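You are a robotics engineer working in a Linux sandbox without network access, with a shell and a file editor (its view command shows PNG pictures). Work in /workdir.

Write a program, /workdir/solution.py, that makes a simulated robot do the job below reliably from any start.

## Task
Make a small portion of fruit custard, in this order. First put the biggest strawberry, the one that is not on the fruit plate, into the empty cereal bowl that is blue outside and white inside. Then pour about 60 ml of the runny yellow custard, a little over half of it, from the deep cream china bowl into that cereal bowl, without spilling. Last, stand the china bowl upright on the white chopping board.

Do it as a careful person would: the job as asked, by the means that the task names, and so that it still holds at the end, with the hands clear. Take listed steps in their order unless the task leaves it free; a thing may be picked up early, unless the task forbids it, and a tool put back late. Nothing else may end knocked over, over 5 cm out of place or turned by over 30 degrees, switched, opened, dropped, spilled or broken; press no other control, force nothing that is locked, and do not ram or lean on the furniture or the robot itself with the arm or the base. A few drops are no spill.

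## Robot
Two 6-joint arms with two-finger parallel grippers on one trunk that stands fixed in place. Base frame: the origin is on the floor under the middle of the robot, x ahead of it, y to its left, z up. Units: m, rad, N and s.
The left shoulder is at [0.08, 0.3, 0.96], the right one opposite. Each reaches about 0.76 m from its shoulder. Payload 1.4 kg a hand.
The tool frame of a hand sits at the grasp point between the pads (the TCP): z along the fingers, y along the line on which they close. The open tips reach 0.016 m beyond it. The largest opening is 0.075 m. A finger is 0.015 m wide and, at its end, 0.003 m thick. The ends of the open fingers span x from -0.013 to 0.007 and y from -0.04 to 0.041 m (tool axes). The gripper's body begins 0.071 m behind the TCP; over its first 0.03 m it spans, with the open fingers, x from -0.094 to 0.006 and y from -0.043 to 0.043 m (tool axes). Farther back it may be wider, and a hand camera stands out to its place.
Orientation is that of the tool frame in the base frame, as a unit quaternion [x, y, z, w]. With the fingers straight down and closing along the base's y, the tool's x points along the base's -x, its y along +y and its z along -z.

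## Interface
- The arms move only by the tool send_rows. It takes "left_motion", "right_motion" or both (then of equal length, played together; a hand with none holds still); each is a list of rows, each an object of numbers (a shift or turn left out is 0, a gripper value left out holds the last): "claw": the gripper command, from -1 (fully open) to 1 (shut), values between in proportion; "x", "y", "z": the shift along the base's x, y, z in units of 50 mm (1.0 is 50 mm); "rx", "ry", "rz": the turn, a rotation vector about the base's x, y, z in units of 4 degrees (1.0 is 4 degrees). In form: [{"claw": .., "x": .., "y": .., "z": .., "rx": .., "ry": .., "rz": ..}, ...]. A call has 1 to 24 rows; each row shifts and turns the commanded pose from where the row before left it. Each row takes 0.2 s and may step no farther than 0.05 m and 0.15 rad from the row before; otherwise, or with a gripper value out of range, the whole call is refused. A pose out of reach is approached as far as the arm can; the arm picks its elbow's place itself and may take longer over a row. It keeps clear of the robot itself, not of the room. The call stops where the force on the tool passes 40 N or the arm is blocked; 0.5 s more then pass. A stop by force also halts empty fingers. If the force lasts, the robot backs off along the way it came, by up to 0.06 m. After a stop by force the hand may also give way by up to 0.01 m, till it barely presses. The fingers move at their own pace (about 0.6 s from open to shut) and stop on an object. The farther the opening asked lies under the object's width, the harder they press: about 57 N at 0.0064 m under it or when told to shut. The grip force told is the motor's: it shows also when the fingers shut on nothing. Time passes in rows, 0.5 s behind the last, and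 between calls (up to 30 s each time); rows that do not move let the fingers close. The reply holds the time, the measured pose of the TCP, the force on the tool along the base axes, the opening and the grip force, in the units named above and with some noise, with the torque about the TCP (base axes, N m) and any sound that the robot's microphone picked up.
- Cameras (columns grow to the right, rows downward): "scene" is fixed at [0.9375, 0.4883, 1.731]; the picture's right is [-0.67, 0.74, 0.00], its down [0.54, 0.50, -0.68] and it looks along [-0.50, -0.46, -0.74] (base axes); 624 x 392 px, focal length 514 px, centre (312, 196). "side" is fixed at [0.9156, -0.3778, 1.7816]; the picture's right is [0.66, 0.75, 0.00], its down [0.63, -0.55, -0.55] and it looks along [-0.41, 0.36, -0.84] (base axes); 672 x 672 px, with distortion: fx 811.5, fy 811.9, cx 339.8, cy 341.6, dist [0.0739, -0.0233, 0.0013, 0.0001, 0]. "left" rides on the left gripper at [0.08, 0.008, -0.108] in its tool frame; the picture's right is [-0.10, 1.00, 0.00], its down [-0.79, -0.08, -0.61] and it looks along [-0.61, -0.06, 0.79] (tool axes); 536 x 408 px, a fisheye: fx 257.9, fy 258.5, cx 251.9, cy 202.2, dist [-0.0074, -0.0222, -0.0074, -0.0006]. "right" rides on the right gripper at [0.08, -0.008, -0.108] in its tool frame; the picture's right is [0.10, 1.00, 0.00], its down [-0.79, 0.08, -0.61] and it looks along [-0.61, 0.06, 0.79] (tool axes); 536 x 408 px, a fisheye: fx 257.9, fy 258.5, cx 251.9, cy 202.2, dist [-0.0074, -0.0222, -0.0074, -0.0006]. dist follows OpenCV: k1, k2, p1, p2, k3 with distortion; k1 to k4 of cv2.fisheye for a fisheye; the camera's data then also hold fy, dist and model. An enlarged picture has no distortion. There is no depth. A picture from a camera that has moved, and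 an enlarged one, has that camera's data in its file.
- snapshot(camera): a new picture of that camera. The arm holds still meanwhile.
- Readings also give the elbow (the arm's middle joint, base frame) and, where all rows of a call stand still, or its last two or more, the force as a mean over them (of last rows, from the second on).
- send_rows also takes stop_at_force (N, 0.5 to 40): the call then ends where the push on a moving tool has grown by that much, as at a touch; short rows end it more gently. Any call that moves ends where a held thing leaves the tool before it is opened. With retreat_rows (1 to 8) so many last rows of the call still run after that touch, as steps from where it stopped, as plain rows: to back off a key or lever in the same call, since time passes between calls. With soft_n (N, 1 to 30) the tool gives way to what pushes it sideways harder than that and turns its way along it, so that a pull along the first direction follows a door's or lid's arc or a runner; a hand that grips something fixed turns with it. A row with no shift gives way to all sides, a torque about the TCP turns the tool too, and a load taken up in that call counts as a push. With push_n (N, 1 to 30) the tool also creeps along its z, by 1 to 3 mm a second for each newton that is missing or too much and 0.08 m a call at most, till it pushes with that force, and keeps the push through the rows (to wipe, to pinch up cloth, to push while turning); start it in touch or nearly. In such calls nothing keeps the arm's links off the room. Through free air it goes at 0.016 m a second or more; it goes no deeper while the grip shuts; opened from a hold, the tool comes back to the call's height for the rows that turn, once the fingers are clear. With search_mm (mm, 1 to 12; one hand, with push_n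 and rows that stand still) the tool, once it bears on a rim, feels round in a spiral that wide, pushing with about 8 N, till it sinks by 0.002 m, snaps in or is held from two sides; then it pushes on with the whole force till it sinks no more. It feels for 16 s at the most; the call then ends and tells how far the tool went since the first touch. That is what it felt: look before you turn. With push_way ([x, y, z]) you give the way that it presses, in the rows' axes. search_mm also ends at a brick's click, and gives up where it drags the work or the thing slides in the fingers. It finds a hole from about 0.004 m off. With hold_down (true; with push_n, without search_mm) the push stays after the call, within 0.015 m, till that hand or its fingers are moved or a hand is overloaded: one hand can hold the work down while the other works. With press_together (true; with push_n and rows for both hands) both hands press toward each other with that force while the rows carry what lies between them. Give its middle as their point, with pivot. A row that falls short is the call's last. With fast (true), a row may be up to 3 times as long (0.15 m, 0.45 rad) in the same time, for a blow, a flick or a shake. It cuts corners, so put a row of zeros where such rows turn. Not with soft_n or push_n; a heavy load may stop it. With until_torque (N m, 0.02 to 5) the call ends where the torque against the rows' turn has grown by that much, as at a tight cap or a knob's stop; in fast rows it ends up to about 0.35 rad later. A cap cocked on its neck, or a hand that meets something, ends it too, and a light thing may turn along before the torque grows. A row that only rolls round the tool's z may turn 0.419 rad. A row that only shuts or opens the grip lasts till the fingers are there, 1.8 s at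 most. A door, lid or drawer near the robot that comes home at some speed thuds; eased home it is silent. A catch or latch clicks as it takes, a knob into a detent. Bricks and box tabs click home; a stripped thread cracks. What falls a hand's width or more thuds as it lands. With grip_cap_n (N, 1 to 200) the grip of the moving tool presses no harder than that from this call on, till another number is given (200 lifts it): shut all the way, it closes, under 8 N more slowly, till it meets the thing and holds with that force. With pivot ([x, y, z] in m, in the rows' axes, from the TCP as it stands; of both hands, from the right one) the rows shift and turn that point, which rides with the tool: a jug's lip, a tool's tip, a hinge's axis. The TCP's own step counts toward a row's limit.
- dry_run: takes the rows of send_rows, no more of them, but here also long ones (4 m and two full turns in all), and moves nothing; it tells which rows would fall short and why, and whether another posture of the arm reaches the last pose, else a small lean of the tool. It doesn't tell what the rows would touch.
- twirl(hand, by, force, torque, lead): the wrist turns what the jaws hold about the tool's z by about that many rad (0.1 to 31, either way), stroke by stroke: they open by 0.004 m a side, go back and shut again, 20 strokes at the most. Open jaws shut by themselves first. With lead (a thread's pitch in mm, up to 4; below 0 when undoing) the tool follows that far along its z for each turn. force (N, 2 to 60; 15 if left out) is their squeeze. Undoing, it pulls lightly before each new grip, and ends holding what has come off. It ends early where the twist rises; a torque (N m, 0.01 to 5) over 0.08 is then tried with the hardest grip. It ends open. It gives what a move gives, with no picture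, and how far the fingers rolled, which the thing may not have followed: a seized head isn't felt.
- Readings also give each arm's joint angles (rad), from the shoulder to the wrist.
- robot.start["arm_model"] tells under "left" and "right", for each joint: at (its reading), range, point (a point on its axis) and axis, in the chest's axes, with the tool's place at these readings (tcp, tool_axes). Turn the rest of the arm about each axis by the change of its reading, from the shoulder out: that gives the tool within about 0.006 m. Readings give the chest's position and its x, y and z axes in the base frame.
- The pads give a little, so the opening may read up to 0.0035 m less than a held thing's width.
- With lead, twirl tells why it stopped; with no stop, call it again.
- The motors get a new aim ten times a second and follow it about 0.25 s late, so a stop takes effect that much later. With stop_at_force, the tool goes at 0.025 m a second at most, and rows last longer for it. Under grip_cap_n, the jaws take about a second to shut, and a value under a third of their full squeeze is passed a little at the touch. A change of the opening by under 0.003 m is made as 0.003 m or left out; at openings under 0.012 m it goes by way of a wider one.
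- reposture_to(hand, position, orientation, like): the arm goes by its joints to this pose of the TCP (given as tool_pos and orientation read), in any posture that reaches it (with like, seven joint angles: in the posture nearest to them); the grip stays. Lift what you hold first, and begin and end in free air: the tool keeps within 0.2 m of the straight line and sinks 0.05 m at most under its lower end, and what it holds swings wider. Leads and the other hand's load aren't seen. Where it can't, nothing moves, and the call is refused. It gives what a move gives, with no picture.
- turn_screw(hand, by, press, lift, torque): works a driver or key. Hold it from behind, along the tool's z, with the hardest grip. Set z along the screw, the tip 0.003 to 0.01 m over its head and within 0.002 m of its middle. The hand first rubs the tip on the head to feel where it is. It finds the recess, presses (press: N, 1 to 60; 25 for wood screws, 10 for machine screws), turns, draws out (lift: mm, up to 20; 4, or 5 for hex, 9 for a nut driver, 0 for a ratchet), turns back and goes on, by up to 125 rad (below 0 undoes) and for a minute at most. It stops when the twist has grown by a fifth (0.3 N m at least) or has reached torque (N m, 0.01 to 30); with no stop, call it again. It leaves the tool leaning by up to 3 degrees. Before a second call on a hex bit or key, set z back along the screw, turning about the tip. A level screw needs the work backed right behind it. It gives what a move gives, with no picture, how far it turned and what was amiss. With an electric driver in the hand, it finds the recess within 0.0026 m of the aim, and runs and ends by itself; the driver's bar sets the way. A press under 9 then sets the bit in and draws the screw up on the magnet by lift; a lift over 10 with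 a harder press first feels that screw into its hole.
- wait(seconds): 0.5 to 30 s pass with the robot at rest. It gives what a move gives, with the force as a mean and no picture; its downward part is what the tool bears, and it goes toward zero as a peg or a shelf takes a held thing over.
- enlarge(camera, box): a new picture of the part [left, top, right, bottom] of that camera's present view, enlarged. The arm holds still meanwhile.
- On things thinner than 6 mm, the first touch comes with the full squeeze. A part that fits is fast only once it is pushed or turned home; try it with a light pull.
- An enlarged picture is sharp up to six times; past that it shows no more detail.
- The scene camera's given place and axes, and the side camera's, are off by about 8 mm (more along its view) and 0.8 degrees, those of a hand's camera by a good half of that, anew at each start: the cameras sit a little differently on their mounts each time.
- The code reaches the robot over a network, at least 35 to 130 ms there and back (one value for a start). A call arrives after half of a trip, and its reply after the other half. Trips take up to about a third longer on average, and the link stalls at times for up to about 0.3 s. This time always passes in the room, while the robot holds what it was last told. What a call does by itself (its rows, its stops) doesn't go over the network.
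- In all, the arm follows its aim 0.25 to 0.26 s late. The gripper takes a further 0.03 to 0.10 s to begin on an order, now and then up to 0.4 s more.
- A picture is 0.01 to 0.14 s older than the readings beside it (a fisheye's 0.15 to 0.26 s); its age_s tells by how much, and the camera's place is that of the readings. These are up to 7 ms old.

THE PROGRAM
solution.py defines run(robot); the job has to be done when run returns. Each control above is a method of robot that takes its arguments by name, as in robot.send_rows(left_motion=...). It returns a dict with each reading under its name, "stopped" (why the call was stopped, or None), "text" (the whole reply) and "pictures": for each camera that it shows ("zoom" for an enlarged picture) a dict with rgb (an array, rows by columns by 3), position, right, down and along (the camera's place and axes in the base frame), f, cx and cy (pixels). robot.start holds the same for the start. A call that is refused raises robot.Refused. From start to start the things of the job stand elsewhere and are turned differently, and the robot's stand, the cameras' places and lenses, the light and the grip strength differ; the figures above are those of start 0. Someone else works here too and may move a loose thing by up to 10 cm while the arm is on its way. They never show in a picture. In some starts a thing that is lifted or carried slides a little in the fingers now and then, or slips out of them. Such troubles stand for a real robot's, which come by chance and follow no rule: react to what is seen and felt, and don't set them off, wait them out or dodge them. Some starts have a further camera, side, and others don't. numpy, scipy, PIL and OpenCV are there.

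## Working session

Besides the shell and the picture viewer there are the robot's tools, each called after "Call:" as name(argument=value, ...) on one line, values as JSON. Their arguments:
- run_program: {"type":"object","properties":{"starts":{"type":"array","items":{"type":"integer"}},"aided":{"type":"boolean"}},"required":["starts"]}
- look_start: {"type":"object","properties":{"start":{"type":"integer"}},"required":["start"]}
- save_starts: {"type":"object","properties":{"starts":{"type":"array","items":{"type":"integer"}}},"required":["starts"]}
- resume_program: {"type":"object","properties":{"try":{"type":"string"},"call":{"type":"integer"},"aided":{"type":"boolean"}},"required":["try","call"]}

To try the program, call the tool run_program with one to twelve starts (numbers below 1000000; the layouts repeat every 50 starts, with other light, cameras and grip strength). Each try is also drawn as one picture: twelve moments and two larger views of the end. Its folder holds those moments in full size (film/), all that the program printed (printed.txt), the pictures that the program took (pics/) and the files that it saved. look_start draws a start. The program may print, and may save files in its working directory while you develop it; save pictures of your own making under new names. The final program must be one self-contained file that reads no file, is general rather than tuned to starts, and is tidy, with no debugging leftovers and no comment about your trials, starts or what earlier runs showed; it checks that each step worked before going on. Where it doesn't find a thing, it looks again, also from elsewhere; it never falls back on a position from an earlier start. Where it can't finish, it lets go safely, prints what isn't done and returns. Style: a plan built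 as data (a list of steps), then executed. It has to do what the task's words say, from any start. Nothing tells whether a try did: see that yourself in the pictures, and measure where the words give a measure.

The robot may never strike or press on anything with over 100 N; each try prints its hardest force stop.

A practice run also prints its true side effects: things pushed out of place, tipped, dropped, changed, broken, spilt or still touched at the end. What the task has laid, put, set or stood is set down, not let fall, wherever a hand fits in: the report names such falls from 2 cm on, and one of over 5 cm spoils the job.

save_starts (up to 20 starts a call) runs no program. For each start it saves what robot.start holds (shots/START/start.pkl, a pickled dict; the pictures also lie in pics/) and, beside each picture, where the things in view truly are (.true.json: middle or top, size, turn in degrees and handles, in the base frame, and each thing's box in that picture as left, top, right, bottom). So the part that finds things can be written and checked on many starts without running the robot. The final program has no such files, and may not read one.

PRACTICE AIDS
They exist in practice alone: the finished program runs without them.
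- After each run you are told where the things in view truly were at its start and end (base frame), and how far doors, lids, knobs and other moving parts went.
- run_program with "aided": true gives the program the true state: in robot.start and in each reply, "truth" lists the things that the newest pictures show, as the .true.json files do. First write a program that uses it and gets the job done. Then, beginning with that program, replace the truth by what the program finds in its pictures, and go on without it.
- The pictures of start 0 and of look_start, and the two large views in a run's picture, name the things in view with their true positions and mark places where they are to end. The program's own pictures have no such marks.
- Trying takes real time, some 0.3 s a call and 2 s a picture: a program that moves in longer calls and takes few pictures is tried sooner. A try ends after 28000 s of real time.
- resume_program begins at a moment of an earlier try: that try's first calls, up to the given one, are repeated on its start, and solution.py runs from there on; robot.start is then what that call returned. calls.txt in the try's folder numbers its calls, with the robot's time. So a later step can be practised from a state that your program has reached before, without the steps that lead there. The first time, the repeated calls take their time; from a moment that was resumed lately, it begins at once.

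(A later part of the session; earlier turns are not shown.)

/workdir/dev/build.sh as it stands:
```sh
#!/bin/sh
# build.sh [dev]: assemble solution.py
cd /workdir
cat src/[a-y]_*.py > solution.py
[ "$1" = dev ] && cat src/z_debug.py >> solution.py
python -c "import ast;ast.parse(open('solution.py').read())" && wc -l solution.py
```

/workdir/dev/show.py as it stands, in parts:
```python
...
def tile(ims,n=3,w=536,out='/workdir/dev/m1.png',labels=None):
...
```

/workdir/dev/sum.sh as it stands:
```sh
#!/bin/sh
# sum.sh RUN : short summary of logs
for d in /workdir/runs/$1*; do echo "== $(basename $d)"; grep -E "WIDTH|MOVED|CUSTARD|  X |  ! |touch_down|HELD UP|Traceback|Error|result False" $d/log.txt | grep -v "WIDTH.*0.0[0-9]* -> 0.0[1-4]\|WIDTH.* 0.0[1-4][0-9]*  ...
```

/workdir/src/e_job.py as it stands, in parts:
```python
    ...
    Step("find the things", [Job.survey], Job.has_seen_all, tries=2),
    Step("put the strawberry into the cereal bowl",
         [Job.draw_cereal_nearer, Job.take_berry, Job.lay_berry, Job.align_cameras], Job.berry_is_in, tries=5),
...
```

Call:
run_program(starts=[12002,23411,34515,45625,56739,61208,17719,28833])

```text
start 12002: the program ran to its end; ended at 254 s after 220 calls; force stops 0; side effects: none; picture: runs/039_start12002/film.png
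truly, at the start (base frame, m): big strawberry middle [0.556, -0.012, 0.918], turned 117.0 degrees; cereal bowl middle [0.707, -0.028, 0.934], turned -98.0 degrees; deep china bowl middle [0.557, -0.237, 0.926], turned -50.0 degrees; chopping board top [0.615, 0.234, 0.912], turned -81.0 degrees; chopping board middle [0.615, 0.234, 0.906], turned -81.0 degrees; top counter drawer middle [0.732, -0.25, 0.771], slid to 0.0 (shut 0.0, open 0.475); spoon middle [0.782, -0.315, 0.909], turned 85.0 degrees; baking cupboard door middle [0.534, 0.363, 0.506], turned to 0.0 degrees (shut 0.0, open 108.0); kitchen scale tare button middle [0.808, 0.289, 0.919], slid to -0.0 (shut 0.0, open 0.002); second counter drawer middle [0.732, -0.25, 0.629], slid to 0.0 (shut 0.0, open 0.475)
truly, at the end (base frame, m): big strawberry middle [0.695, -0.033, 0.927], turned 123.0 degrees; cereal bowl middle [0.674, -0.038, 0.934], turned -97.0 degrees; deep china bowl middle [0.593, 0.137, 0.938], turned -19.0 degrees; chopping board top [0.615, 0.234, 0.912], turned -81.0 degrees; chopping board middle [0.615, 0.234, 0.906], turned -81.0 degrees; spoon middle [0.782, -0.315, 0.909], turned 85.0 degrees; top counter drawer middle [0.732, -0.25, 0.771], slid to 0.0 (shut 0.0, open 0.475)
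truly, parts that move: top counter drawer slides from 0 (shut) to 475 (open) mm: 0 at the start, 0 to 0 on the way, 0 at the end; baking cupboard door turns from 0 (shut) to 108 (open) degrees: 0 at the start, 0 to 0 on the way, 0 at the end; kitchen scale tare button slides from 0 (shut) to 2 (open) mm: -0 at the start, -0 to -0 on the way, -0 at the end; second counter drawer slides from 0 (shut) to 475 (open) mm: 0 at the start, 0 to 0 on the way, 0 at the end
Done, with about 56 ml of custard poured.

start 23411: the program ran to its end; ended at 238 s after 199 calls; force stops 0; side effects: none; picture: runs/039_start23411/film.png
truly, at the start (base frame, m): big strawberry middle [0.463, 0.007, 0.918], turned -122.0 degrees; cereal bowl middle [0.724, 0.017, 0.934], turned 79.0 degrees; deep china bowl middle [0.613, -0.214, 0.926], turned -54.0 degrees; chopping board top [0.583, 0.285, 0.912], turned 99.0 degrees; chopping board middle [0.583, 0.285, 0.906], turned 99.0 degrees; top counter drawer middle [0.682, -0.2, 0.771], slid to 0.0 (shut 0.0, open 0.475); spoon middle [0.732, -0.265, 0.909], turned 85.0 degrees; kitchen scale tare button middle [0.758, 0.339, 0.919], slid to -0.0 (shut 0.0, open 0.002); second counter drawer middle [0.682, -0.2, 0.629], slid to 0.0 (shut 0.0, open 0.475); baking cupboard door middle [0.484, 0.413, 0.506], turned to 0.0 degrees (shut 0.0, open 108.0)
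truly, at the end (base frame, m): big strawberry middle [0.712, -0.004, 0.926], turned -150.0 degrees; cereal bowl middle [0.691, 0.003, 0.934], turned 78.0 degrees; deep china bowl middle [0.556, 0.192, 0.938], turned -34.0 degrees; chopping board top [0.583, 0.285, 0.912], turned 99.0 degrees; chopping board middle [0.583, 0.285, 0.906], turned 99.0 degrees; spoon middle [0.732, -0.265, 0.909], turned 85.0 degrees; kitchen scale tare button middle [0.758, 0.339, 0.919], slid to -0.0 (shut 0.0, open 0.002); top counter drawer middle [0.682, -0.2, 0.771], slid to 0.0 (shut 0.0, open 0.475)
truly, parts that move: top counter drawer slides from 0 (shut) to 475 (open) mm: 0 at the start, 0 to 0 on the way, 0 at the end; kitchen scale tare button slides from 0 (shut) to 2 (open) mm: -0 at the start, -0 to -0 on the way, -0 at the end; second counter drawer slides from 0 (shut) to 475 (open) mm: 0 at the start, 0 to 0 on the way, 0 at the end; baking cupboard door turns from 0 (shut) to 108 (open) degrees: 0 at the start, 0 to 0 on the way, 0 at the end
Done, with about 59 ml of custard poured.

start 34515: the program ran to its end; ended at 195 s after 159 calls; force stops 0; side effects: none; picture: runs/039_start34515/film.png
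truly, at the start (base frame, m): big strawberry middle [0.468, 0.062, 0.918], turned 60.0 degrees; cereal bowl middle [0.672, 0.03, 0.934], turned 171.0 degrees; deep china bowl middle [0.579, -0.267, 0.926], turned 157.0 degrees; chopping board top [0.58, 0.291, 0.912], turned 90.0 degrees; chopping board middle [0.58, 0.291, 0.906], turned 90.0 degrees; top counter drawer middle [0.682, -0.2, 0.771], slid to 0.0 (shut 0.0, open 0.475); spoon middle [0.732, -0.265, 0.909], turned 85.0 degrees; kitchen scale tare button middle [0.758, 0.339, 0.919], slid to -0.0 (shut 0.0, open 0.002); second counter drawer middle [0.682, -0.2, 0.629], slid to 0.0 (shut 0.0, open 0.475); baking cupboard door middle [0.484, 0.413, 0.506], turned to 0.0 degrees (shut 0.0, open 108.0)
truly, at the end (base frame, m): big strawberry middle [0.663, 0.027, 0.928], turned 48.0 degrees; cereal bowl middle [0.642, 0.017, 0.934], turned 172.0 degrees; deep china bowl middle [0.54, 0.201, 0.938], turned -159.0 degrees; chopping board top [0.58, 0.291, 0.912], turned 91.0 degrees; chopping board middle [0.58, 0.291, 0.906], turned 91.0 degrees; spoon middle [0.732, -0.265, 0.909], turned 85.0 degrees; kitchen scale tare button middle [0.758, 0.339, 0.919], slid to -0.0 (shut 0.0, open 0.002); top counter drawer middle [0.682, -0.2, 0.771], slid to 0.0 (shut 0.0, open 0.475)
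truly, parts that move: top counter drawer slides from 0 (shut) to 475 (open) mm: 0 at the start, 0 to 0 on the way, 0 at the end; kitchen scale tare button slides from 0 (shut) to 2 (open) mm: -0 at the start, -0 to -0 on the way, -0 at the end; second counter drawer slides from 0 (shut) to 475 (open) mm: 0 at the start, 0 to 0 on the way, 0 at the end; baking cupboard door turns from 0 (shut) to 108 (open) degrees: 0 at the start, 0 to 0 on the way, 0 at the end
Done, with about 57 ml of custard poured.

start 45625: the program ran to its end; ended at 231 s after 191 calls; force stops 0; side effects: none; picture: runs/039_start45625/film.png
truly, at the start (base frame, m): big strawberry middle [0.58, -0.135, 0.918], turned 0.0 degrees; cereal bowl middle [0.689, 0.024, 0.934], turned -95.0 degrees; deep china bowl middle [0.436, -0.203, 0.926], turned 83.0 degrees; chopping board top [0.492, 0.361, 0.912], turned -106.0 degrees; chopping board middle [0.492, 0.361, 0.906], turned -106.0 degrees; top counter drawer middle [0.632, -0.2, 0.771], slid to 0.0 (shut 0.0, open 0.475); kitchen scale tare button middle [0.708, 0.339, 0.919], slid to -0.0 (shut 0.0, open 0.002); baking cupboard door middle [0.434, 0.413, 0.506], turned to 0.0 degrees (shut 0.0, open 108.0); spoon middle [0.682, -0.265, 0.909], turned 85.0 degrees
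truly, at the end (base frame, m): big strawberry middle [0.656, 0.025, 0.92], turned -153.0 degrees; cereal bowl middle [0.655, 0.009, 0.934], turned -94.0 degrees; deep china bowl middle [0.441, 0.285, 0.938], turned 127.0 degrees; chopping board top [0.492, 0.361, 0.912], turned -106.0 degrees; chopping board middle [0.492, 0.361, 0.906], turned -106.0 degrees
truly, parts that move: top counter drawer slides from 0 (shut) to 475 (open) mm: 0 at the start, 0 to 0 on the way, 0 at the end; kitchen scale tare button slides from 0 (shut) to 2 (open) mm: -0 at the start, -0 to -0 on the way, -0 at the end; baking cupboard door turns from 0 (shut) to 108 (open) degrees: 0 at the start, 0 to 0 on the way, 0 at the end; second counter drawer slides from 0 (shut) to 475 (open) mm: 0 at the start, 0 to 0 on the way, 0 at the end
Done, with about 59 ml of custard poured.

start 56739: the program ran to its end; ended at 681 s after 600 calls; force stops 0; side effects: spilled 29 ml or g; something was spilt; picture: runs/039_start56739/film.png
truly, at the start (base frame, m): big strawberry middle [0.5, -0.154, 0.918], turned 3.0 degrees; cereal bowl middle [0.726, -0.038, 0.934], turned 85.0 degrees; deep china bowl middle [0.508, -0.289, 0.926], turned 7.0 degrees; chopping board top [0.568, 0.238, 0.912], turned -95.0 degrees; chopping board middle [0.568, 0.238, 0.906], turned -95.0 degrees; kitchen scale tare button middle [0.758, 0.289, 0.919], slid to -0.0 (shut 0.0, open 0.002); baking cupboard door middle [0.484, 0.363, 0.506], turned to 0.0 degrees (shut 0.0, open 108.0); top counter drawer middle [0.682, -0.25, 0.771], slid to 0.0 (shut 0.0, open 0.475); spoon middle [0.732, -0.315, 0.909], turned 85.0 degrees; kitchen scale middle [0.84, 0.35, 0.909], turned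 -86.0 degrees
truly, at the end (base frame, m): big strawberry middle [0.716, -0.039, 0.927], turned -9.0 degrees; cereal bowl middle [0.695, -0.045, 0.934], turned 86.0 degrees; deep china bowl middle [0.537, -0.365, 0.926], turned -10.0 degrees; chopping board top [0.568, 0.238, 0.912], turned -95.0 degrees; chopping board middle [0.568, 0.238, 0.906], turned -95.0 degrees; kitchen scale tare button middle [0.758, 0.289, 0.919], slid to -0.0 (shut 0.0, open 0.002)
truly, parts that move: kitchen scale tare button slides from 0 (shut) to 2 (open) mm: -0 at the start, -0 to -0 on the way, -0 at the end; baking cupboard door turns from 0 (shut) to 108 (open) degrees: 0 at the start, 0 to 0 on the way, 0 at the end; top counter drawer slides from 0 (shut) to 475 (open) mm: 0 at the start, 0 to 0 on the way, 0 at the end; second counter drawer slides from 0 (shut) to 475 (open) mm: 0 at the start, 0 to 0 on the way, 0 at the end
Trouble while trying to pour 60 ml of custard into the cereal bowl: the right arm was stopped: stopped in row 5 (right hand): the held thing left the tool; the commanded pose is now the measured one.
Trouble while trying to pour 60 ml of custard into the cereal bowl: the china bowl has slid too far in the fingers.
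Trouble while trying to pour 60 ml of custard into the cereal bowl: the right arm was stopped: stopped in row 7 (right hand): the held thing left the tool; the commanded pose is now the measured one.
Trouble while trying to pour 60 ml of custard into the cereal bowl: the right hand does not get to its place.
Trouble while trying to pour 60 ml of custard into the cereal bowl: the china bowl has slid too far in the fingers.
Trouble while trying to pour 60 ml of custard into the cereal bowl: the left hand gets no view of the cereal bowl.
Trouble while trying to pour 60 ml of custard into the cereal bowl: the left hand gets no view of the cereal bowl.
Trouble while trying to pour 60 ml of custard into the cereal bowl: the left hand gets no view of the cereal bowl.
Trouble while trying to pour 60 ml of custard into the cereal bowl: the left hand gets no view of the cereal bowl.
Trouble while trying to pour 60 ml of custard into the cereal bowl: the left hand gets no view of the cereal bowl.
Not done: pour 60 ml of custard into the cereal bowl.
Not done: stand the china bowl on the chopping board.

start 61208: the program ran to its end; ended at 216 s after 182 calls; force stops 0; side effects: none; picture: runs/039_start61208/film.png
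truly, at the start (base frame, m): big strawberry middle [0.414, -0.075, 0.918], turned 47.0 degrees; cereal bowl middle [0.625, -0.105, 0.934], turned 89.0 degrees; deep china bowl middle [0.559, -0.3, 0.926], turned -102.0 degrees; chopping board top [0.509, 0.219, 0.912], turned 96.0 degrees; chopping board middle [0.509, 0.219, 0.906], turned 96.0 degrees; top counter drawer middle [0.632, -0.25, 0.771], slid to 0.0 (shut 0.0, open 0.475); spoon middle [0.682, -0.315, 0.909], turned 85.0 degrees; kitchen scale tare button middle [0.708, 0.289, 0.919], slid to -0.0 (shut 0.0, open 0.002); baking cupboard door middle [0.434, 0.363, 0.506], turned to 0.0 degrees (shut 0.0, open 108.0); second counter drawer middle [0.632, -0.25, 0.629], slid to 0.0 (shut 0.0, open 0.475)
truly, at the end (base frame, m): big strawberry middle [0.647, -0.099, 0.928], turned 33.0 degrees; cereal bowl middle [0.625, -0.105, 0.934], turned 89.0 degrees; deep china bowl middle [0.528, 0.153, 0.938], turned -60.0 degrees; chopping board top [0.509, 0.219, 0.912], turned 96.0 degrees; chopping board middle [0.509, 0.219, 0.906], turned 96.0 degrees; spoon middle [0.682, -0.315, 0.909], turned 85.0 degrees; top counter drawer middle [0.632, -0.25, 0.771], slid to 0.0 (shut 0.0, open 0.475); kitchen scale tare button middle [0.708, 0.289, 0.919], slid to -0.0 (shut 0.0, open 0.002)
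truly, parts that move: top counter drawer slides from 0 (shut) to 475 (open) mm: 0 at the start, 0 to 0 on the way, 0 at the end; kitchen scale tare button slides from 0 (shut) to 2 (open) mm: -0 at the start, -0 to -0 on the way, -0 at the end; baking cupboard door turns from 0 (shut) to 108 (open) degrees: 0 at the start, 0 to 0 on the way, 0 at the end; second counter drawer slides from 0 (shut) to 475 (open) mm: 0 at the start, 0 to 0 on the way, 0 at the end
Done, with about 58 ml of custard poured.

start 17719: the program ran to its end; ended at 318 s after 259 calls; force stops 0; side effects: none; picture: runs/039_start17719/film.png
truly, at the start (base frame, m): big strawberry middle [0.449, -0.061, 0.918], turned -171.0 degrees; cereal bowl middle [0.669, -0.08, 0.934], turned 84.0 degrees; deep china bowl middle [0.529, -0.371, 0.926], turned 52.0 degrees; chopping board top [0.554, 0.222, 0.912], turned -87.0 degrees; chopping board middle [0.554, 0.222, 0.906], turned -87.0 degrees; top counter drawer middle [0.632, -0.3, 0.771], slid to 0.0 (shut 0.0, open 0.475); spoon middle [0.682, -0.365, 0.909], turned 85.0 degrees; baking cupboard door middle [0.434, 0.313, 0.506], turned to 0.0 degrees (shut 0.0, open 108.0); kitchen scale tare button middle [0.708, 0.239, 0.919], slid to -0.0 (shut 0.0, open 0.002); second counter drawer middle [0.632, -0.3, 0.629], slid to 0.0 (shut 0.0, open 0.475)
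truly, at the end (base frame, m): big strawberry middle [0.69, -0.078, 0.926], turned 166.0 degrees; cereal bowl middle [0.669, -0.08, 0.934], turned 84.0 degrees; deep china bowl middle [0.558, 0.163, 0.938], turned 93.0 degrees; chopping board top [0.554, 0.222, 0.912], turned -87.0 degrees; chopping board middle [0.554, 0.222, 0.906], turned -87.0 degrees; spoon middle [0.682, -0.365, 0.909], turned 85.0 degrees; top counter drawer middle [0.632, -0.3, 0.771], slid to 0.0 (shut 0.0, open 0.475)
truly, parts that move: top counter drawer slides from 0 (shut) to 475 (open) mm: 0 at the start, 0 to 0 on the way, 0 at the end; baking cupboard door turns from 0 (shut) to 108 (open) degrees: 0 at the start, 0 to 0 on the way, 0 at the end; kitchen scale tare button slides from 0 (shut) to 2 (open) mm: -0 at the start, -0 to -0 on the way, -0 at the end; second counter drawer slides from 0 (shut) to 475 (open) mm: 0 at the start, 0 to 0 on the way, 0 at the end
Trouble while trying to pour 60 ml of custard into the cereal bowl: the china bowl has slid too far in the fingers.
Done, with about 59 ml of custard poured.

start 28833: the program ran to its end; ended at 269 s after 214 calls; force stops 0; side effects: spilled 10 ml or g; something was spilt; picture: runs/039_start28833/film.png
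truly, at the start (base frame, m): big strawberry middle [0.465, -0.018, 0.918], turned 163.0 degrees; cereal bowl middle [0.611, -0.091, 0.934], turned 79.0 degrees; deep china bowl middle [0.511, -0.258, 0.926], turned 88.0 degrees; chopping board top [0.511, 0.23, 0.912], turned -100.0 degrees; chopping board middle [0.511, 0.23, 0.906], turned -100.0 degrees; top counter drawer middle [0.632, -0.25, 0.771], slid to 0.0 (shut 0.0, open 0.475); spoon middle [0.682, -0.315, 0.909], turned 85.0 degrees; kitchen scale tare button middle [0.708, 0.289, 0.919], slid to -0.0 (shut 0.0, open 0.002); baking cupboard door middle [0.434, 0.363, 0.506], turned to 0.0 degrees (shut 0.0, open 108.0); second counter drawer middle [0.632, -0.25, 0.629], slid to 0.0 (shut 0.0, open 0.475)
truly, at the end (base frame, m): big strawberry middle [0.629, -0.081, 0.926], turned 152.0 degrees; cereal bowl middle [0.611, -0.091, 0.934], turned 79.0 degrees; deep china bowl middle [0.515, 0.171, 0.938], turned 92.0 degrees; chopping board top [0.511, 0.23, 0.912], turned -100.0 degrees; chopping board middle [0.511, 0.23, 0.906], turned -100.0 degrees; spoon middle [0.682, -0.315, 0.909], turned 85.0 degrees; top counter drawer middle [0.632, -0.25, 0.771], slid to 0.0 (shut 0.0, open 0.475); kitchen scale tare button middle [0.708, 0.289, 0.919], slid to -0.0 (shut 0.0, open 0.002)
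truly, parts that move: top counter drawer slides from 0 (shut) to 475 (open) mm: 0 at the start, 0 to 0 on the way, 0 at the end; kitchen scale tare button slides from 0 (shut) to 2 (open) mm: -0 at the start, -0 to -0 on the way, -0 at the end; baking cupboard door turns from 0 (shut) to 108 (open) degrees: 0 at the start, 0 to 0 on the way, 0 at the end; second counter drawer slides from 0 (shut) to 475 (open) mm: 0 at the start, 0 to 0 on the way, 0 at the end
Trouble while trying to pour 60 ml of custard into the cereal bowl: the right arm was stopped: stopped in row 7 (right hand): the held thing left the tool; the commanded pose is now the measured one.
Done, with about 57 ml of custard poured.
```

View /workdir/runs/039_start56739/film.png

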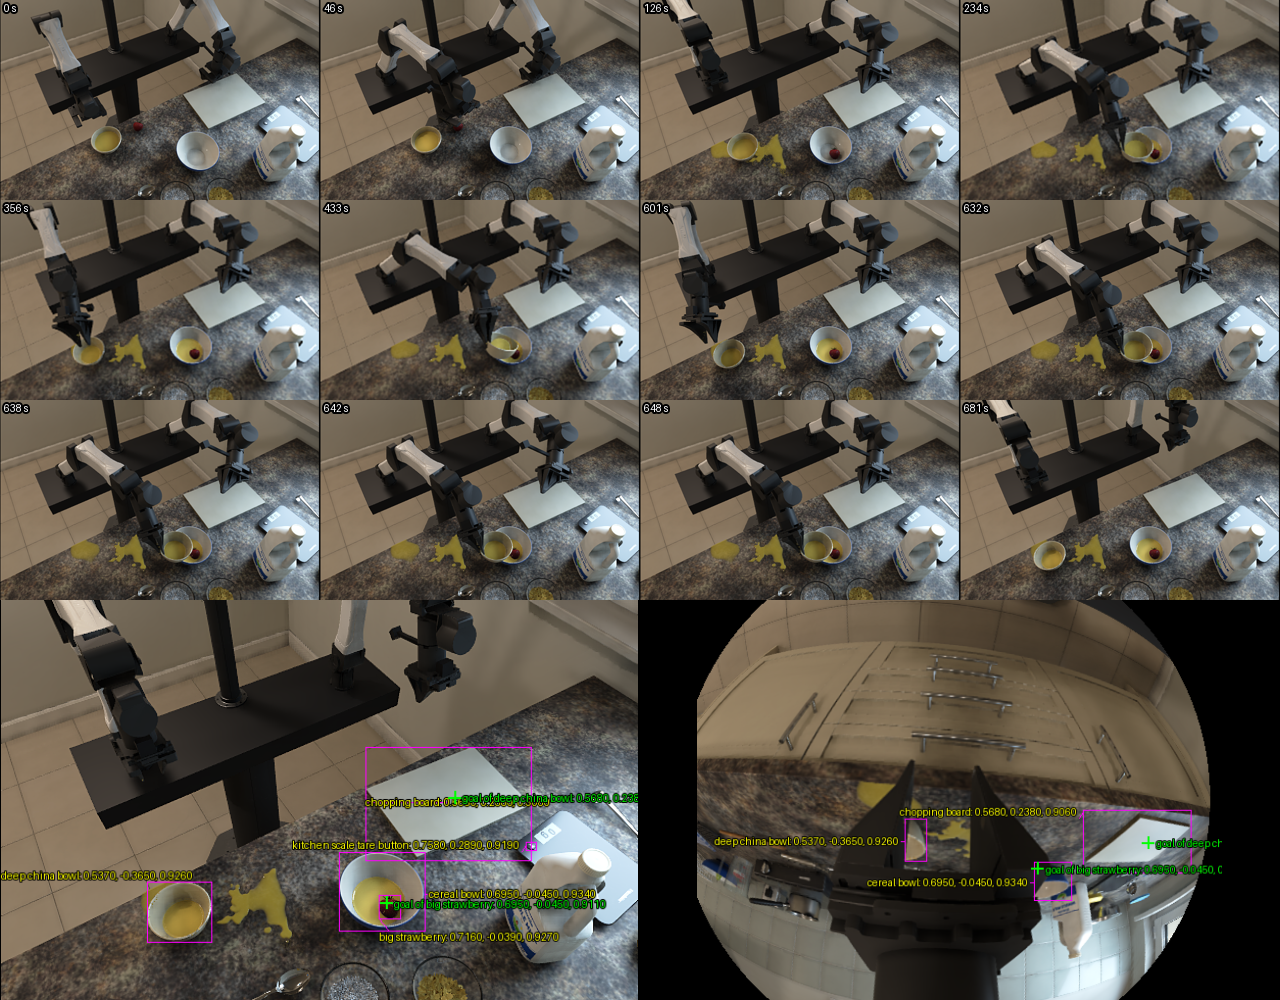

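View /workdir/runs/039_start28833/film.png

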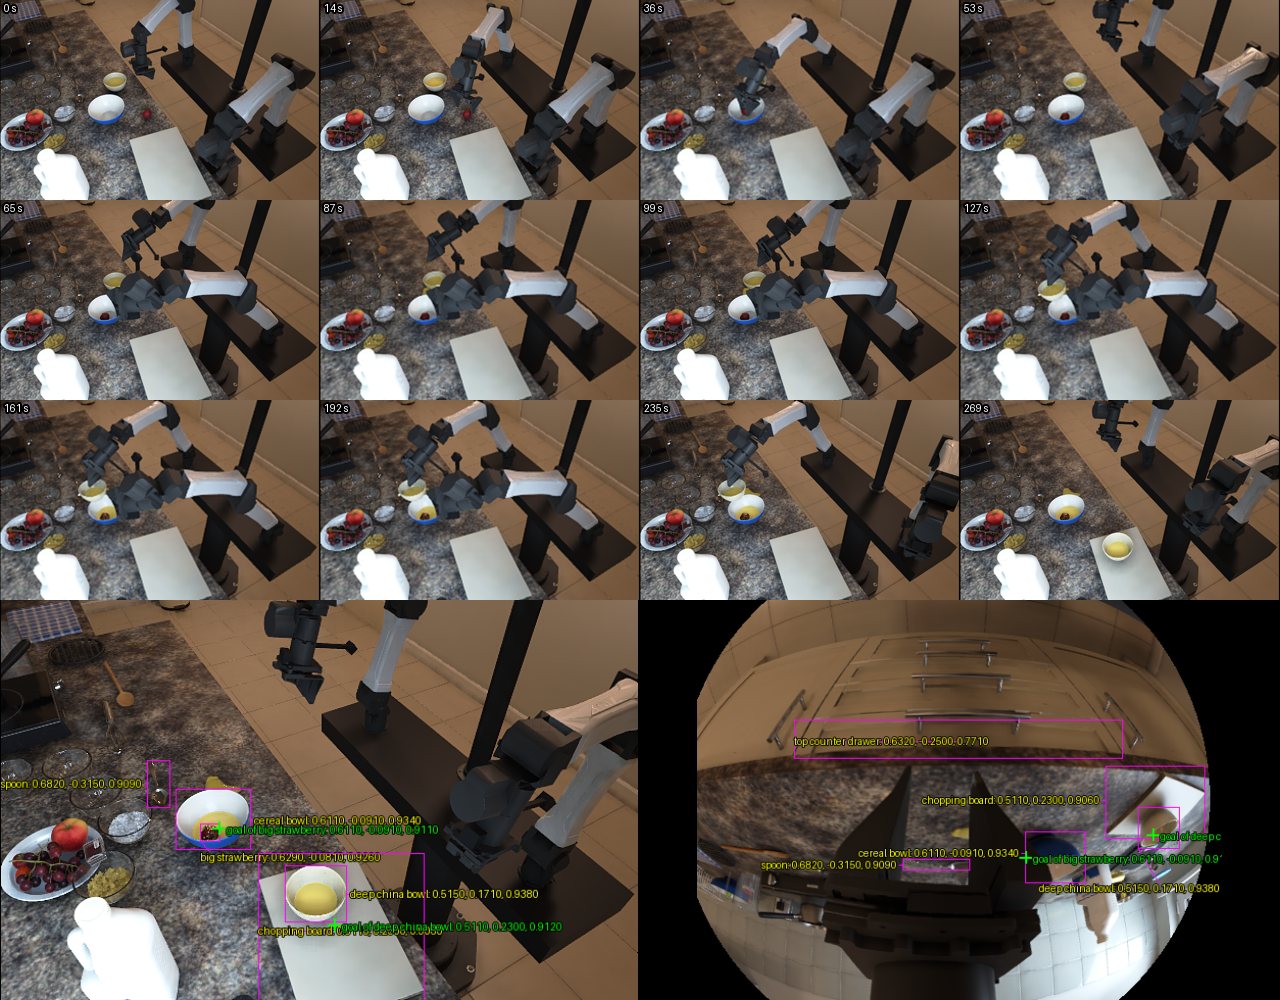

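```bash
cd /workdir && ls runs/039_start28833 && sed -n 55,110p runs/039_start28833/calls.txt | cut -c1-220
```

```text
calls.txt
film
film.png
pics
printed.txt
solution.py
55 69.5 s snapshot
56 70.9 s send_rows
57 71.8 s send_rows
58 72.6 s send_rows
59 75.1 s send_rows
60 76.5 s send_rows
61 77.9 s send_rows
62 79.3 s send_rows
63 80.9 s send_rows
64 82.4 s send_rows
65 84.7 s send_rows
66 86.9 s wait
67 87.9 s send_rows
68 90.4 s send_rows
69 90.6 s snapshot
70 90.7 s snapshot
71 92.4 s send_rows
72 94.9 s send_rows
73 95.8 s send_rows
74 95.9 s snapshot
75 96.1 s snapshot
76 96.3 s snapshot
77 98.6 s send_rows
78 98.8 s snapshot
79 99.0 s snapshot
80 99.2 s snapshot
81 100.7 s send_rows
82 101.6 s send_rows
83 103.8 s send_rows
84 104.8 s send_rows
85 106.2 s send_rows
86 107.8 s send_rows
87 109.2 s send_rows
88 110.6 s send_rows
89 112.1 s send_rows
90 114.3 s send_rows
91 115.2 s send_rows
92 115.3 s snapshot
93 115.5 s enlarge
94 119.2 s send_rows
95 120.0 s send_rows
96 120.1 s snapshot
97 120.3 s enlarge
98 120.5 s enlarge
99 122.3 s send_rows
100 122.5 s snapshot
101 122.6 s enlarge
102 122.9 s enlarge
103 125.1 s wait
104 125.2 s enlarge
105 127.5 s wait
106 127.6 s enlarge
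107 129.2 s send_rows
108 130.7 s send_rows
109 132.1 s send_rows
110 133.8 s send_rows
```

```bash
cd /workdir && sh dev/build.sh dev
```

```text
1609 solution.py
```

Call:
run_program(starts=[56739,28833], aided=true)

```text
start 56739: the program ran to its end; ended at 242 s after 195 calls; force stops 0; side effects: none; picture: runs/040_start56739/film.png
truly, at the start (base frame, m): big strawberry middle [0.5, -0.154, 0.918], turned 3.0 degrees; cereal bowl middle [0.726, -0.038, 0.934], turned 85.0 degrees; deep china bowl middle [0.508, -0.289, 0.926], turned 7.0 degrees; chopping board top [0.568, 0.238, 0.912], turned -95.0 degrees; chopping board middle [0.568, 0.238, 0.906], turned -95.0 degrees; kitchen scale tare button middle [0.758, 0.289, 0.919], slid to -0.0 (shut 0.0, open 0.002); baking cupboard door middle [0.484, 0.363, 0.506], turned to 0.0 degrees (shut 0.0, open 108.0); top counter drawer middle [0.682, -0.25, 0.771], slid to 0.0 (shut 0.0, open 0.475); spoon middle [0.732, -0.315, 0.909], turned 85.0 degrees; kitchen scale middle [0.84, 0.35, 0.909], turned -86.0 degrees
truly, at the end (base frame, m): big strawberry middle [0.717, -0.04, 0.927], turned -6.0 degrees; cereal bowl middle [0.696, -0.047, 0.934], turned 85.0 degrees; deep china bowl middle [0.553, 0.176, 0.938], turned 45.0 degrees; chopping board top [0.568, 0.238, 0.912], turned -95.0 degrees; chopping board middle [0.568, 0.238, 0.906], turned -95.0 degrees; kitchen scale tare button middle [0.758, 0.289, 0.919], slid to -0.0 (shut 0.0, open 0.002)
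truly, parts that move: kitchen scale tare button slides from 0 (shut) to 2 (open) mm: -0 at the start, -0 to -0 on the way, -0 at the end; baking cupboard door turns from 0 (shut) to 108 (open) degrees: 0 at the start, 0 to 0 on the way, 0 at the end; top counter drawer slides from 0 (shut) to 475 (open) mm: 0 at the start, 0 to 0 on the way, 0 at the end; second counter drawer slides from 0 (shut) to 475 (open) mm: 0 at the start, 0 to 0 on the way, 0 at the end
Done, with about 58 ml of custard poured.

start 28833: the program ran to its end; ended at 207 s after 163 calls; force stops 0; side effects: none; picture: runs/040_start28833/film.png
truly, at the start (base frame, m): big strawberry middle [0.465, -0.018, 0.918], turned 163.0 degrees; cereal bowl middle [0.611, -0.091, 0.934], turned 79.0 degrees; deep china bowl middle [0.511, -0.258, 0.926], turned 88.0 degrees; chopping board top [0.511, 0.23, 0.912], turned -100.0 degrees; chopping board middle [0.511, 0.23, 0.906], turned -100.0 degrees; top counter drawer middle [0.632, -0.25, 0.771], slid to 0.0 (shut 0.0, open 0.475); spoon middle [0.682, -0.315, 0.909], turned 85.0 degrees; kitchen scale tare button middle [0.708, 0.289, 0.919], slid to -0.0 (shut 0.0, open 0.002); baking cupboard door middle [0.434, 0.363, 0.506], turned to 0.0 degrees (shut 0.0, open 108.0); second counter drawer middle [0.632, -0.25, 0.629], slid to 0.0 (shut 0.0, open 0.475)
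truly, at the end (base frame, m): big strawberry middle [0.629, -0.083, 0.926], turned 156.0 degrees; cereal bowl middle [0.611, -0.091, 0.934], turned 79.0 degrees; deep china bowl middle [0.518, 0.171, 0.938], turned 128.0 degrees; chopping board top [0.511, 0.23, 0.912], turned -100.0 degrees; chopping board middle [0.511, 0.23, 0.906], turned -100.0 degrees; spoon middle [0.682, -0.315, 0.909], turned 85.0 degrees; top counter drawer middle [0.632, -0.25, 0.771], slid to 0.0 (shut 0.0, open 0.475)
truly, parts that move: top counter drawer slides from 0 (shut) to 475 (open) mm: 0 at the start, 0 to 0 on the way, 0 at the end; kitchen scale tare button slides from 0 (shut) to 2 (open) mm: -0 at the start, -0 to -0 on the way, -0 at the end; baking cupboard door turns from 0 (shut) to 108 (open) degrees: 0 at the start, 0 to 0 on the way, 0 at the end; second counter drawer slides from 0 (shut) to 475 (open) mm: 0 at the start, 0 to 0 on the way, 0 at the end
Done, with about 61 ml of custard poured.
```

```bash
cd /workdir && for d in runs/0[234]*; do n=$(grep -c "" $d/printed.txt 2>/dev/null); t=$(grep -h "Trouble" $d/printed.txt | sed 's/Trouble while trying to //; s/the commanded pose.*//; s/pour 60 ml of custard into the cereal bowl/POUR/; s/stand the china bowl on the chopping board/STAND/; s/put the strawberry into the cereal bowl/BERRY/; s/the china bowl has slid too far in the fingers/slid/; s/the [a-z]* arm was stopped: stopped in row [0-9]* ([a-z]* hand): the held thing left the tool;/LEFT-TOOL/' | tr '\n' '|' | cut -c1-200); [ -n "$t" ] && echo "$(basename $d) $t"; done; ls -d runs/0[234]* | wc -l; sh dev/sum.sh 040
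```

```text
021_start18 BERRY: LEFT-TOOL |
022_start224 POUR: the right hand cannot reach the bowl's rim.|POUR: the right hand cannot reach the bowl's rim.|POUR: the right hand cannot reach the bowl's rim.|POUR: the right hand cannot reach the bowl's rim.|
022_start325 BERRY: LEFT-TOOL |POUR: LEFT-TOOL |POUR: LEFT-TOOL |POUR: slid.|POUR: LEFT-TOOL |POUR: the right hand cannot reach the bowl's rim.|POUR: the right hand cannot reach the bowl's rim.|POUR: the right han
022_start831 POUR: the right hand does not get to its place.|POUR: slid.|
025_start1135 POUR: the china bowl does not stay where it is seen.|
025_start325 BERRY: LEFT-TOOL |BERRY: LEFT-TOOL |BERRY: the right hand cannot reach the strawberry.|
027_start2106 BERRY: the cereal bowl does not stay where it is seen.|
027_start2409 BERRY: LEFT-TOOL |BERRY: LEFT-TOOL |BERRY: the right hand cannot reach the strawberry.|POUR: the grip on the china bowl gives way.|POUR: slid.|
027_start2607 POUR: slid.|
028_start3224 POUR: slid.|
028_start4129 find the things: the china bowl is nowhere to be seen.|find the things: the china bowl is nowhere to be seen.|
029_start5619 POUR: slid.|
030_start5720 BERRY: LEFT-TOOL |
030_start6231 POUR: slid.|
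030_start6436 POUR: slid.|POUR: LEFT-TOOL |
033_start180561 BERRY: the right hand cannot reach the bowl's rim.|
033_start681837 POUR: slid.|POUR: slid.|
033_start70000 POUR: slid.|POUR: the grip on the china bowl gives way.|
033_start981961 BERRY: the right hand cannot reach the bowl's rim.|BERRY: the right hand cannot reach into the cereal bowl.|BERRY: the right hand cannot reach into the cereal bowl.|BERRY: the right hand cannot reach 
034_start671326 BERRY: the strawberry is not in the fingers.|
038_start671326 STAND: LEFT-TOOL |
039_start17719 POUR: slid.|
039_start28833 POUR: LEFT-TOOL |
039_start56739 POUR: LEFT-TOOL |POUR: slid.|POUR: LEFT-TOOL |POUR: the right hand does not get to its place.|POUR: slid.|POUR: the left hand gets no view of the cereal bowl.|POUR: the left hand gets no view of the c
101
== 040_start28833
 25.2 MOVED big straw [4.0 -6.0 0.0] call 20 send_rows hand [0.4732, -0.0226, 0.9179]
 40.4 MOVED big straw [5.0 2.0 -11.0] call 32 send_rows hand [0.6302, -0.0858, 0.9408]
 80.2 MOVED china [-5.0 -1.0 0.0] call 63 send_rows hand [0.4836, -0.3019, 0.9318]
 90.3 WIDTH call 70 send_rows 0.0071 -> 0.0065 [0.6167, -0.2054, 1.0251]
 98.8 gauge CUSTARD 109.2 POURED 0.0
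 131.2 gauge CUSTARD 63.9 POURED 45.3
 167.6 gauge CUSTARD 48.5 POURED 60.7
 192.3 touch_down z-h 18 18 14 4 1 -2 -2 -3 -2 TRUE china [517.0 170.0 939.0] tilt 3
== 040_start56739
 19.1 MOVED cereal bowl [2.0 4.0 0.0] call 17 send_rows hand [0.7153, -0.1036, 0.9678]
 21.8 MOVED cereal bowl [-27.0 -11.0 1.0] call 18 send_rows hand [0.6861, -0.1142, 0.9687]
 22.8 MOVED cereal bowl [-6.0 -2.0 0.0] call 19 send_rows hand [0.6806, -0.1177, 0.9686]
 71.5 MOVED big straw [3.0 -4.0 -21.0] call 59 send_rows hand [0.7084, -0.0393, 0.9604]
 110.9 MOVED china [-6.0 -1.0 0.0] call 89 send_rows hand [0.4819, -0.3368, 0.9423]
 134.9 gauge CUSTARD 108.2 POURED 0.0
 167.0 gauge CUSTARD 61.3 POURED 46.9
 193.5 WIDTH call 156 send_rows 0.0072 -> 0.0067 [0.6888, -0.1638, 1.0288]
 203.5 gauge CUSTARD 49.9 POURED 58.3
 220.8 WIDTH call 181 send_rows 0.0067 -> 0.0062 [0.5575, 0.1245, 0.9787]
 226.8 touch_down z-h 19 10 3 0 -0 -0 -1 TRUE china [552.0 174.0 939.0] tilt 5
```

```bash
cd /workdir && cut -c1-60 runs/039_start56739/calls.txt | sed -n 70,135p | paste - - - -; ls runs/039_start56739/pics | head -150 | paste - - - - - -; ls runs/039_start56739/film
```

```text
70 93.0 s send_rows	71 93.1 s snapshot	72 93.3 s snapshot	73 95.2 s send_rows
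74 97.6 s send_rows	75 98.5 s send_rows	76 98.6 s snapshot	77 98.8 s snapshot
78 98.9 s snapshot	79 101.2 s send_rows	80 102.0 s send_rows	81 102.9 s send_rows
82 103.0 s snapshot	83 103.2 s snapshot	84 103.3 s snapshot	85 104.8 s send_rows
86 107.3 s send_rows	87 108.7 s send_rows	88 110.1 s send_rows	89 111.6 s send_rows
90 113.0 s send_rows	91 114.4 s send_rows	92 116.7 s send_rows	93 117.7 s send_rows
94 117.8 s snapshot	95 118.0 s enlarge	96 120.0 s send_rows	97 122.2 s wait
98 123.2 s send_rows	99 125.8 s send_rows	100 125.9 s snapshot	101 126.1 s snapshot
102 127.7 s send_rows	103 130.2 s send_rows	104 131.0 s send_rows	105 131.1 s snapshot
106 131.3 s snapshot	107 131.4 s snapshot	108 133.7 s send_rows	109 134.5 s send_rows
110 135.3 s send_rows	111 135.4 s snapshot	112 135.6 s snapshot	113 135.8 s snapshot
114 137.2 s send_rows	115 138.0 s send_rows	116 140.4 s send_rows	117 142.1 s send_rows
118 143.5 s send_rows	119 144.9 s send_rows	120 146.4 s send_rows	121 147.8 s send_rows
122 150.0 s send_rows	123 150.9 s send_rows	124 151.0 s snapshot	125 151.2 s enlarge
126 156.5 s send_rows	127 157.3 s send_rows	128 157.4 s snapshot	129 157.6 s enlarge
130 157.7 s enlarge	131 159.6 s send_rows	132 160.4 s send_rows	133 161.2 s send_rows
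134 162.2 s send_rows	135 162.3 s snapshot		
000_left.json	000_left.png	000_right.json	000_right.png	000_scene.json	000_scene.png
000_side.json	000_side.png	001_scene.json	001_scene.png	002_side.json	002_side.png
008_right.json	008_right.png	009_scene.json	009_scene.png	010_side.json	010_side.png
013_right.json	013_right.png	014_scene.json	014_scene.png	015_side.json	015_side.png
030_scene.json	030_scene.png	031_side.json	031_side.png	033_scene.json	033_scene.png
034_side.json	034_side.png	039_right.json	039_right.png	040_scene.json	040_scene.png
041_side.json	041_side.png	044_right.json	044_right.png	045_scene.json	045_scene.png
046_side.json	046_side.png	055_right.json	055_right.png	056_scene.json	056_scene.png
057_side.json	057_side.png	071_scene.json	071_scene.png	072_side.json	072_side.png
078_left.json	078_left.png	079_zoom.json	079_zoom.png	082_scene.json	082_scene.png
083_side.json	083_side.png	088_right.json	088_right.png	089_scene.json	089_scene.png
090_side.json	090_side.png	094_right.json	094_right.png	095_scene.json	095_scene.png
096_side.json	096_side.png	108_left.json	108_left.png	109_zoom.json	109_zoom.png
115_scene.json	115_scene.png	116_side.json	116_side.png	120_right.json	120_right.png
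121_scene.json	121_scene.png	122_side.json	122_side.png	126_right.json	126_right.png
127_scene.json	127_scene.png	128_side.json	128_side.png	140_left.json	140_left.png
141_zoom.json	141_zoom.png	145_left.json	145_left.png	146_zoom.json	146_zoom.png
147_zoom.json	147_zoom.png	153_left.json	153_left.png	154_zoom.json	154_zoom.png
155_zoom.json	155_zoom.png	157_zoom.json	157_zoom.png	159_zoom.json	159_zoom.png
164_left.json	164_left.png	165_zoom.json	165_zoom.png	171_left.json	171_left.png
172_zoom.json	172_zoom.png	173_zoom.json	173_zoom.png	176_zoom.json	176_zoom.png
178_zoom.json	178_zoom.png	186_left.json	186_left.png	187_zoom.json	187_zoom.png
189_left.json	189_left.png	190_zoom.json	190_zoom.png	191_zoom.json	191_zoom.png
193_zoom.json	193_zoom.png	195_zoom.json	195_zoom.png	215_left.json	215_left.png
216_zoom.json	216_zoom.png	218_left.json	218_left.png	219_zoom.json	219_zoom.png
00_0s.png
01_46s.png
02_126s.png
03_234s.png
04_356s.png
05_433s.png
06_601s.png
07_632s.png
08_638s.png
09_642s.png
10_648s.png
11_681s.png
```

```bash
cd /workdir && cut -c1-60 runs/039_start56739/calls.txt | sed -n 430,600p | awk '{printf "%s %s %s | ", $1,$2,$4} NR%8==0{print ""}'; echo; ls runs/039_start56739/pics/*.png | tail -70 | xargs -n1 basename | paste - - - - - - - - - -; cat dev/show.py
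```

```text
430 509.9 send_rows | 431 511.3 wait | 432 512.6 wait | 433 513.9 wait | 434 515.5 send_rows | 435 517.7 wait | 436 519.3 send_rows | 437 520.9 send_rows | 
438 522.6 send_rows | 439 522.7 snapshot | 440 522.9 enlarge | 441 524.1 send_rows | 442 525.1 send_rows | 443 525.2 snapshot | 444 525.4 enlarge | 445 525.6 enlarge | 
446 526.8 send_rows | 447 527.6 send_rows | 448 528.5 send_rows | 449 528.6 snapshot | 450 528.8 enlarge | 451 528.9 enlarge | 452 531.1 wait | 453 531.2 enlarge | 
454 533.4 wait | 455 533.5 enlarge | 456 535.1 send_rows | 457 536.5 send_rows | 458 537.9 send_rows | 459 539.6 send_rows | 460 541.2 send_rows | 461 542.8 send_rows | 
462 544.5 send_rows | 463 546.1 send_rows | 464 547.7 send_rows | 465 549.4 send_rows | 466 551.0 send_rows | 467 552.3 wait | 468 553.7 wait | 469 555.0 wait | 
470 556.6 send_rows | 471 558.7 wait | 472 560.4 send_rows | 473 562.0 send_rows | 474 563.6 send_rows | 475 563.8 snapshot | 476 564.0 enlarge | 477 565.1 send_rows | 
478 565.2 snapshot | 479 565.4 enlarge | 480 565.5 enlarge | 481 570.8 send_rows | 482 572.8 send_rows | 483 574.4 send_rows | 484 575.5 send_rows | 485 576.5 send_rows | 
486 577.5 send_rows | 487 578.6 send_rows | 488 579.6 send_rows | 489 580.6 send_rows | 490 581.7 send_rows | 491 582.7 send_rows | 492 583.5 send_rows | 493 584.6 send_rows | 
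494 586.8 send_rows | 495 587.8 send_rows | 496 589.1 send_rows | 497 591.3 send_rows | 498 591.4 snapshot | 499 591.6 snapshot | 500 593.1 send_rows | 501 595.8 send_rows | 
502 596.6 send_rows | 503 596.8 snapshot | 504 597.0 snapshot | 505 597.1 snapshot | 506 599.4 send_rows | 507 600.3 send_rows | 508 600.4 snapshot | 509 600.6 snapshot | 
510 600.7 snapshot | 511 602.2 send_rows | 512 604.6 send_rows | 513 605.5 send_rows | 514 606.9 send_rows | 515 608.3 send_rows | 516 609.8 send_rows | 517 611.2 send_rows | 
518 612.6 send_rows | 519 614.9 send_rows | 520 615.0 snapshot | 521 615.2 enlarge | 522 620.9 send_rows | 523 621.8 send_rows | 524 622.6 send_rows | 525 622.7 snapshot | 
526 622.9 enlarge | 527 623.1 snapshot | 528 623.7 snapshot | 529 623.9 snapshot | 530 624.7 snapshot | 531 625.4 snapshot | 532 625.5 snapshot | 533 626.4 snapshot | 
534 627.0 snapshot | 535 627.2 snapshot | 536 628.0 snapshot | 537 628.7 snapshot | 538 628.8 snapshot | 539 629.6 snapshot | 540 630.3 snapshot | 541 630.4 snapshot | 
542 631.2 snapshot | 543 631.7 snapshot | 544 631.9 snapshot | 545 632.7 snapshot | 546 633.3 snapshot | 547 633.5 snapshot | 548 634.3 snapshot | 549 634.9 snapshot | 
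550 635.0 snapshot | 551 635.8 snapshot | 552 636.4 snapshot | 553 636.5 snapshot | 554 637.4 snapshot | 555 638.0 snapshot | 556 638.1 snapshot | 557 638.9 snapshot | 
558 639.5 snapshot | 559 639.7 snapshot | 560 640.4 snapshot | 561 641.0 snapshot | 562 641.1 snapshot | 563 641.9 snapshot | 564 642.5 snapshot | 565 642.6 snapshot | 
566 643.3 snapshot | 567 643.9 snapshot | 568 644.0 snapshot | 569 644.8 snapshot | 570 645.4 snapshot | 571 645.5 snapshot | 572 646.2 snapshot | 573 646.8 snapshot | 
574 646.9 snapshot | 575 647.7 snapshot | 576 648.2 snapshot | 577 648.4 snapshot | 578 649.1 snapshot | 579 649.6 snapshot | 580 649.8 snapshot | 581 650.6 snapshot | 
582 651.2 snapshot | 583 651.3 snapshot | 584 657.1 send_rows | 585 657.9 send_rows | 586 659.9 send_rows | 587 661.8 send_rows | 588 662.8 send_rows | 589 663.8 send_rows | 
590 664.9 send_rows | 591 665.9 send_rows | 592 666.9 send_rows | 593 668.1 send_rows | 594 668.9 send_rows | 595 669.9 send_rows | 596 672.2 send_rows | 597 673.4 send_rows | 
598 674.2 send_rows | 599 676.7 send_rows | 600 680.9 send_rows | 
520_zoom.png	538_scene.png	539_side.png	543_right.png	544_scene.png	545_side.png	548_right.png	549_scene.png	550_side.png	560_left.png
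561_zoom.png	565_left.png	566_zoom.png	567_left.png	568_scene.png	569_side.png	570_left.png	571_scene.png	572_side.png	573_left.png
574_scene.png	575_side.png	576_left.png	577_scene.png	578_side.png	579_left.png	580_scene.png	581_side.png	582_left.png	583_scene.png
584_side.png	585_left.png	586_scene.png	587_side.png	588_left.png	589_scene.png	590_side.png	591_left.png	592_scene.png	593_side.png
594_left.png	595_scene.png	596_side.png	597_left.png	598_scene.png	599_side.png	600_left.png	601_scene.png	602_side.png	603_left.png
604_scene.png	605_side.png	606_left.png	607_scene.png	608_side.png	609_left.png	610_scene.png	611_side.png	612_left.png	613_scene.png
614_side.png	615_left.png	616_scene.png	617_side.png	618_left.png	619_scene.png	620_side.png	621_left.png	622_scene.png	623_side.png
import sys,pickle,glob,numpy as np,cv2
def tile(ims,n=3,w=536,out='/workdir/dev/m1.png',labels=None):
    T=[]
    for i,im in enumerate(ims):
        s=w/im.shape[1]; t=cv2.resize(np.ascontiguousarray(im),None,fx=s,fy=s,interpolation=cv2.INTER_AREA) if s!=1 else im.copy()
        if labels: cv2.putText(t,str(labels[i]),(4,16),0,0.5,(255,0,255),1)
        T.append(t)
    rows=[]
    for i in range(0,len(T),n):
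        h=max(t.shape[0] for t in T[i:i+n]); r=np.zeros((h,w*n,3),np.uint8)
        for j,t in enumerate(T[i:i+n]): r[:t.shape[0],j*w:j*w+t.shape[1]]=t
        rows.append(r)
    cv2.imwrite(out,np.vstack(rows)[:,:,::-1])
def last(pat='*'): return sorted(glob.glob(f'/workdir/runs/{pat}'))[-1]
```

```bash
cd /workdir && python - <<'E'
import sys; sys.path.insert(0,'dev')
from show import *
d='runs/039_start56739/pics/'
n=['108_left','109_zoom','115_scene','560_left','561_zoom','565_left','566_zoom','567_left','568_scene']
tile([cv2.imread(d+x+'.png')[:,:,::-1] for x in n],3,480,labels=n)
E
```

```text
(no output)
```

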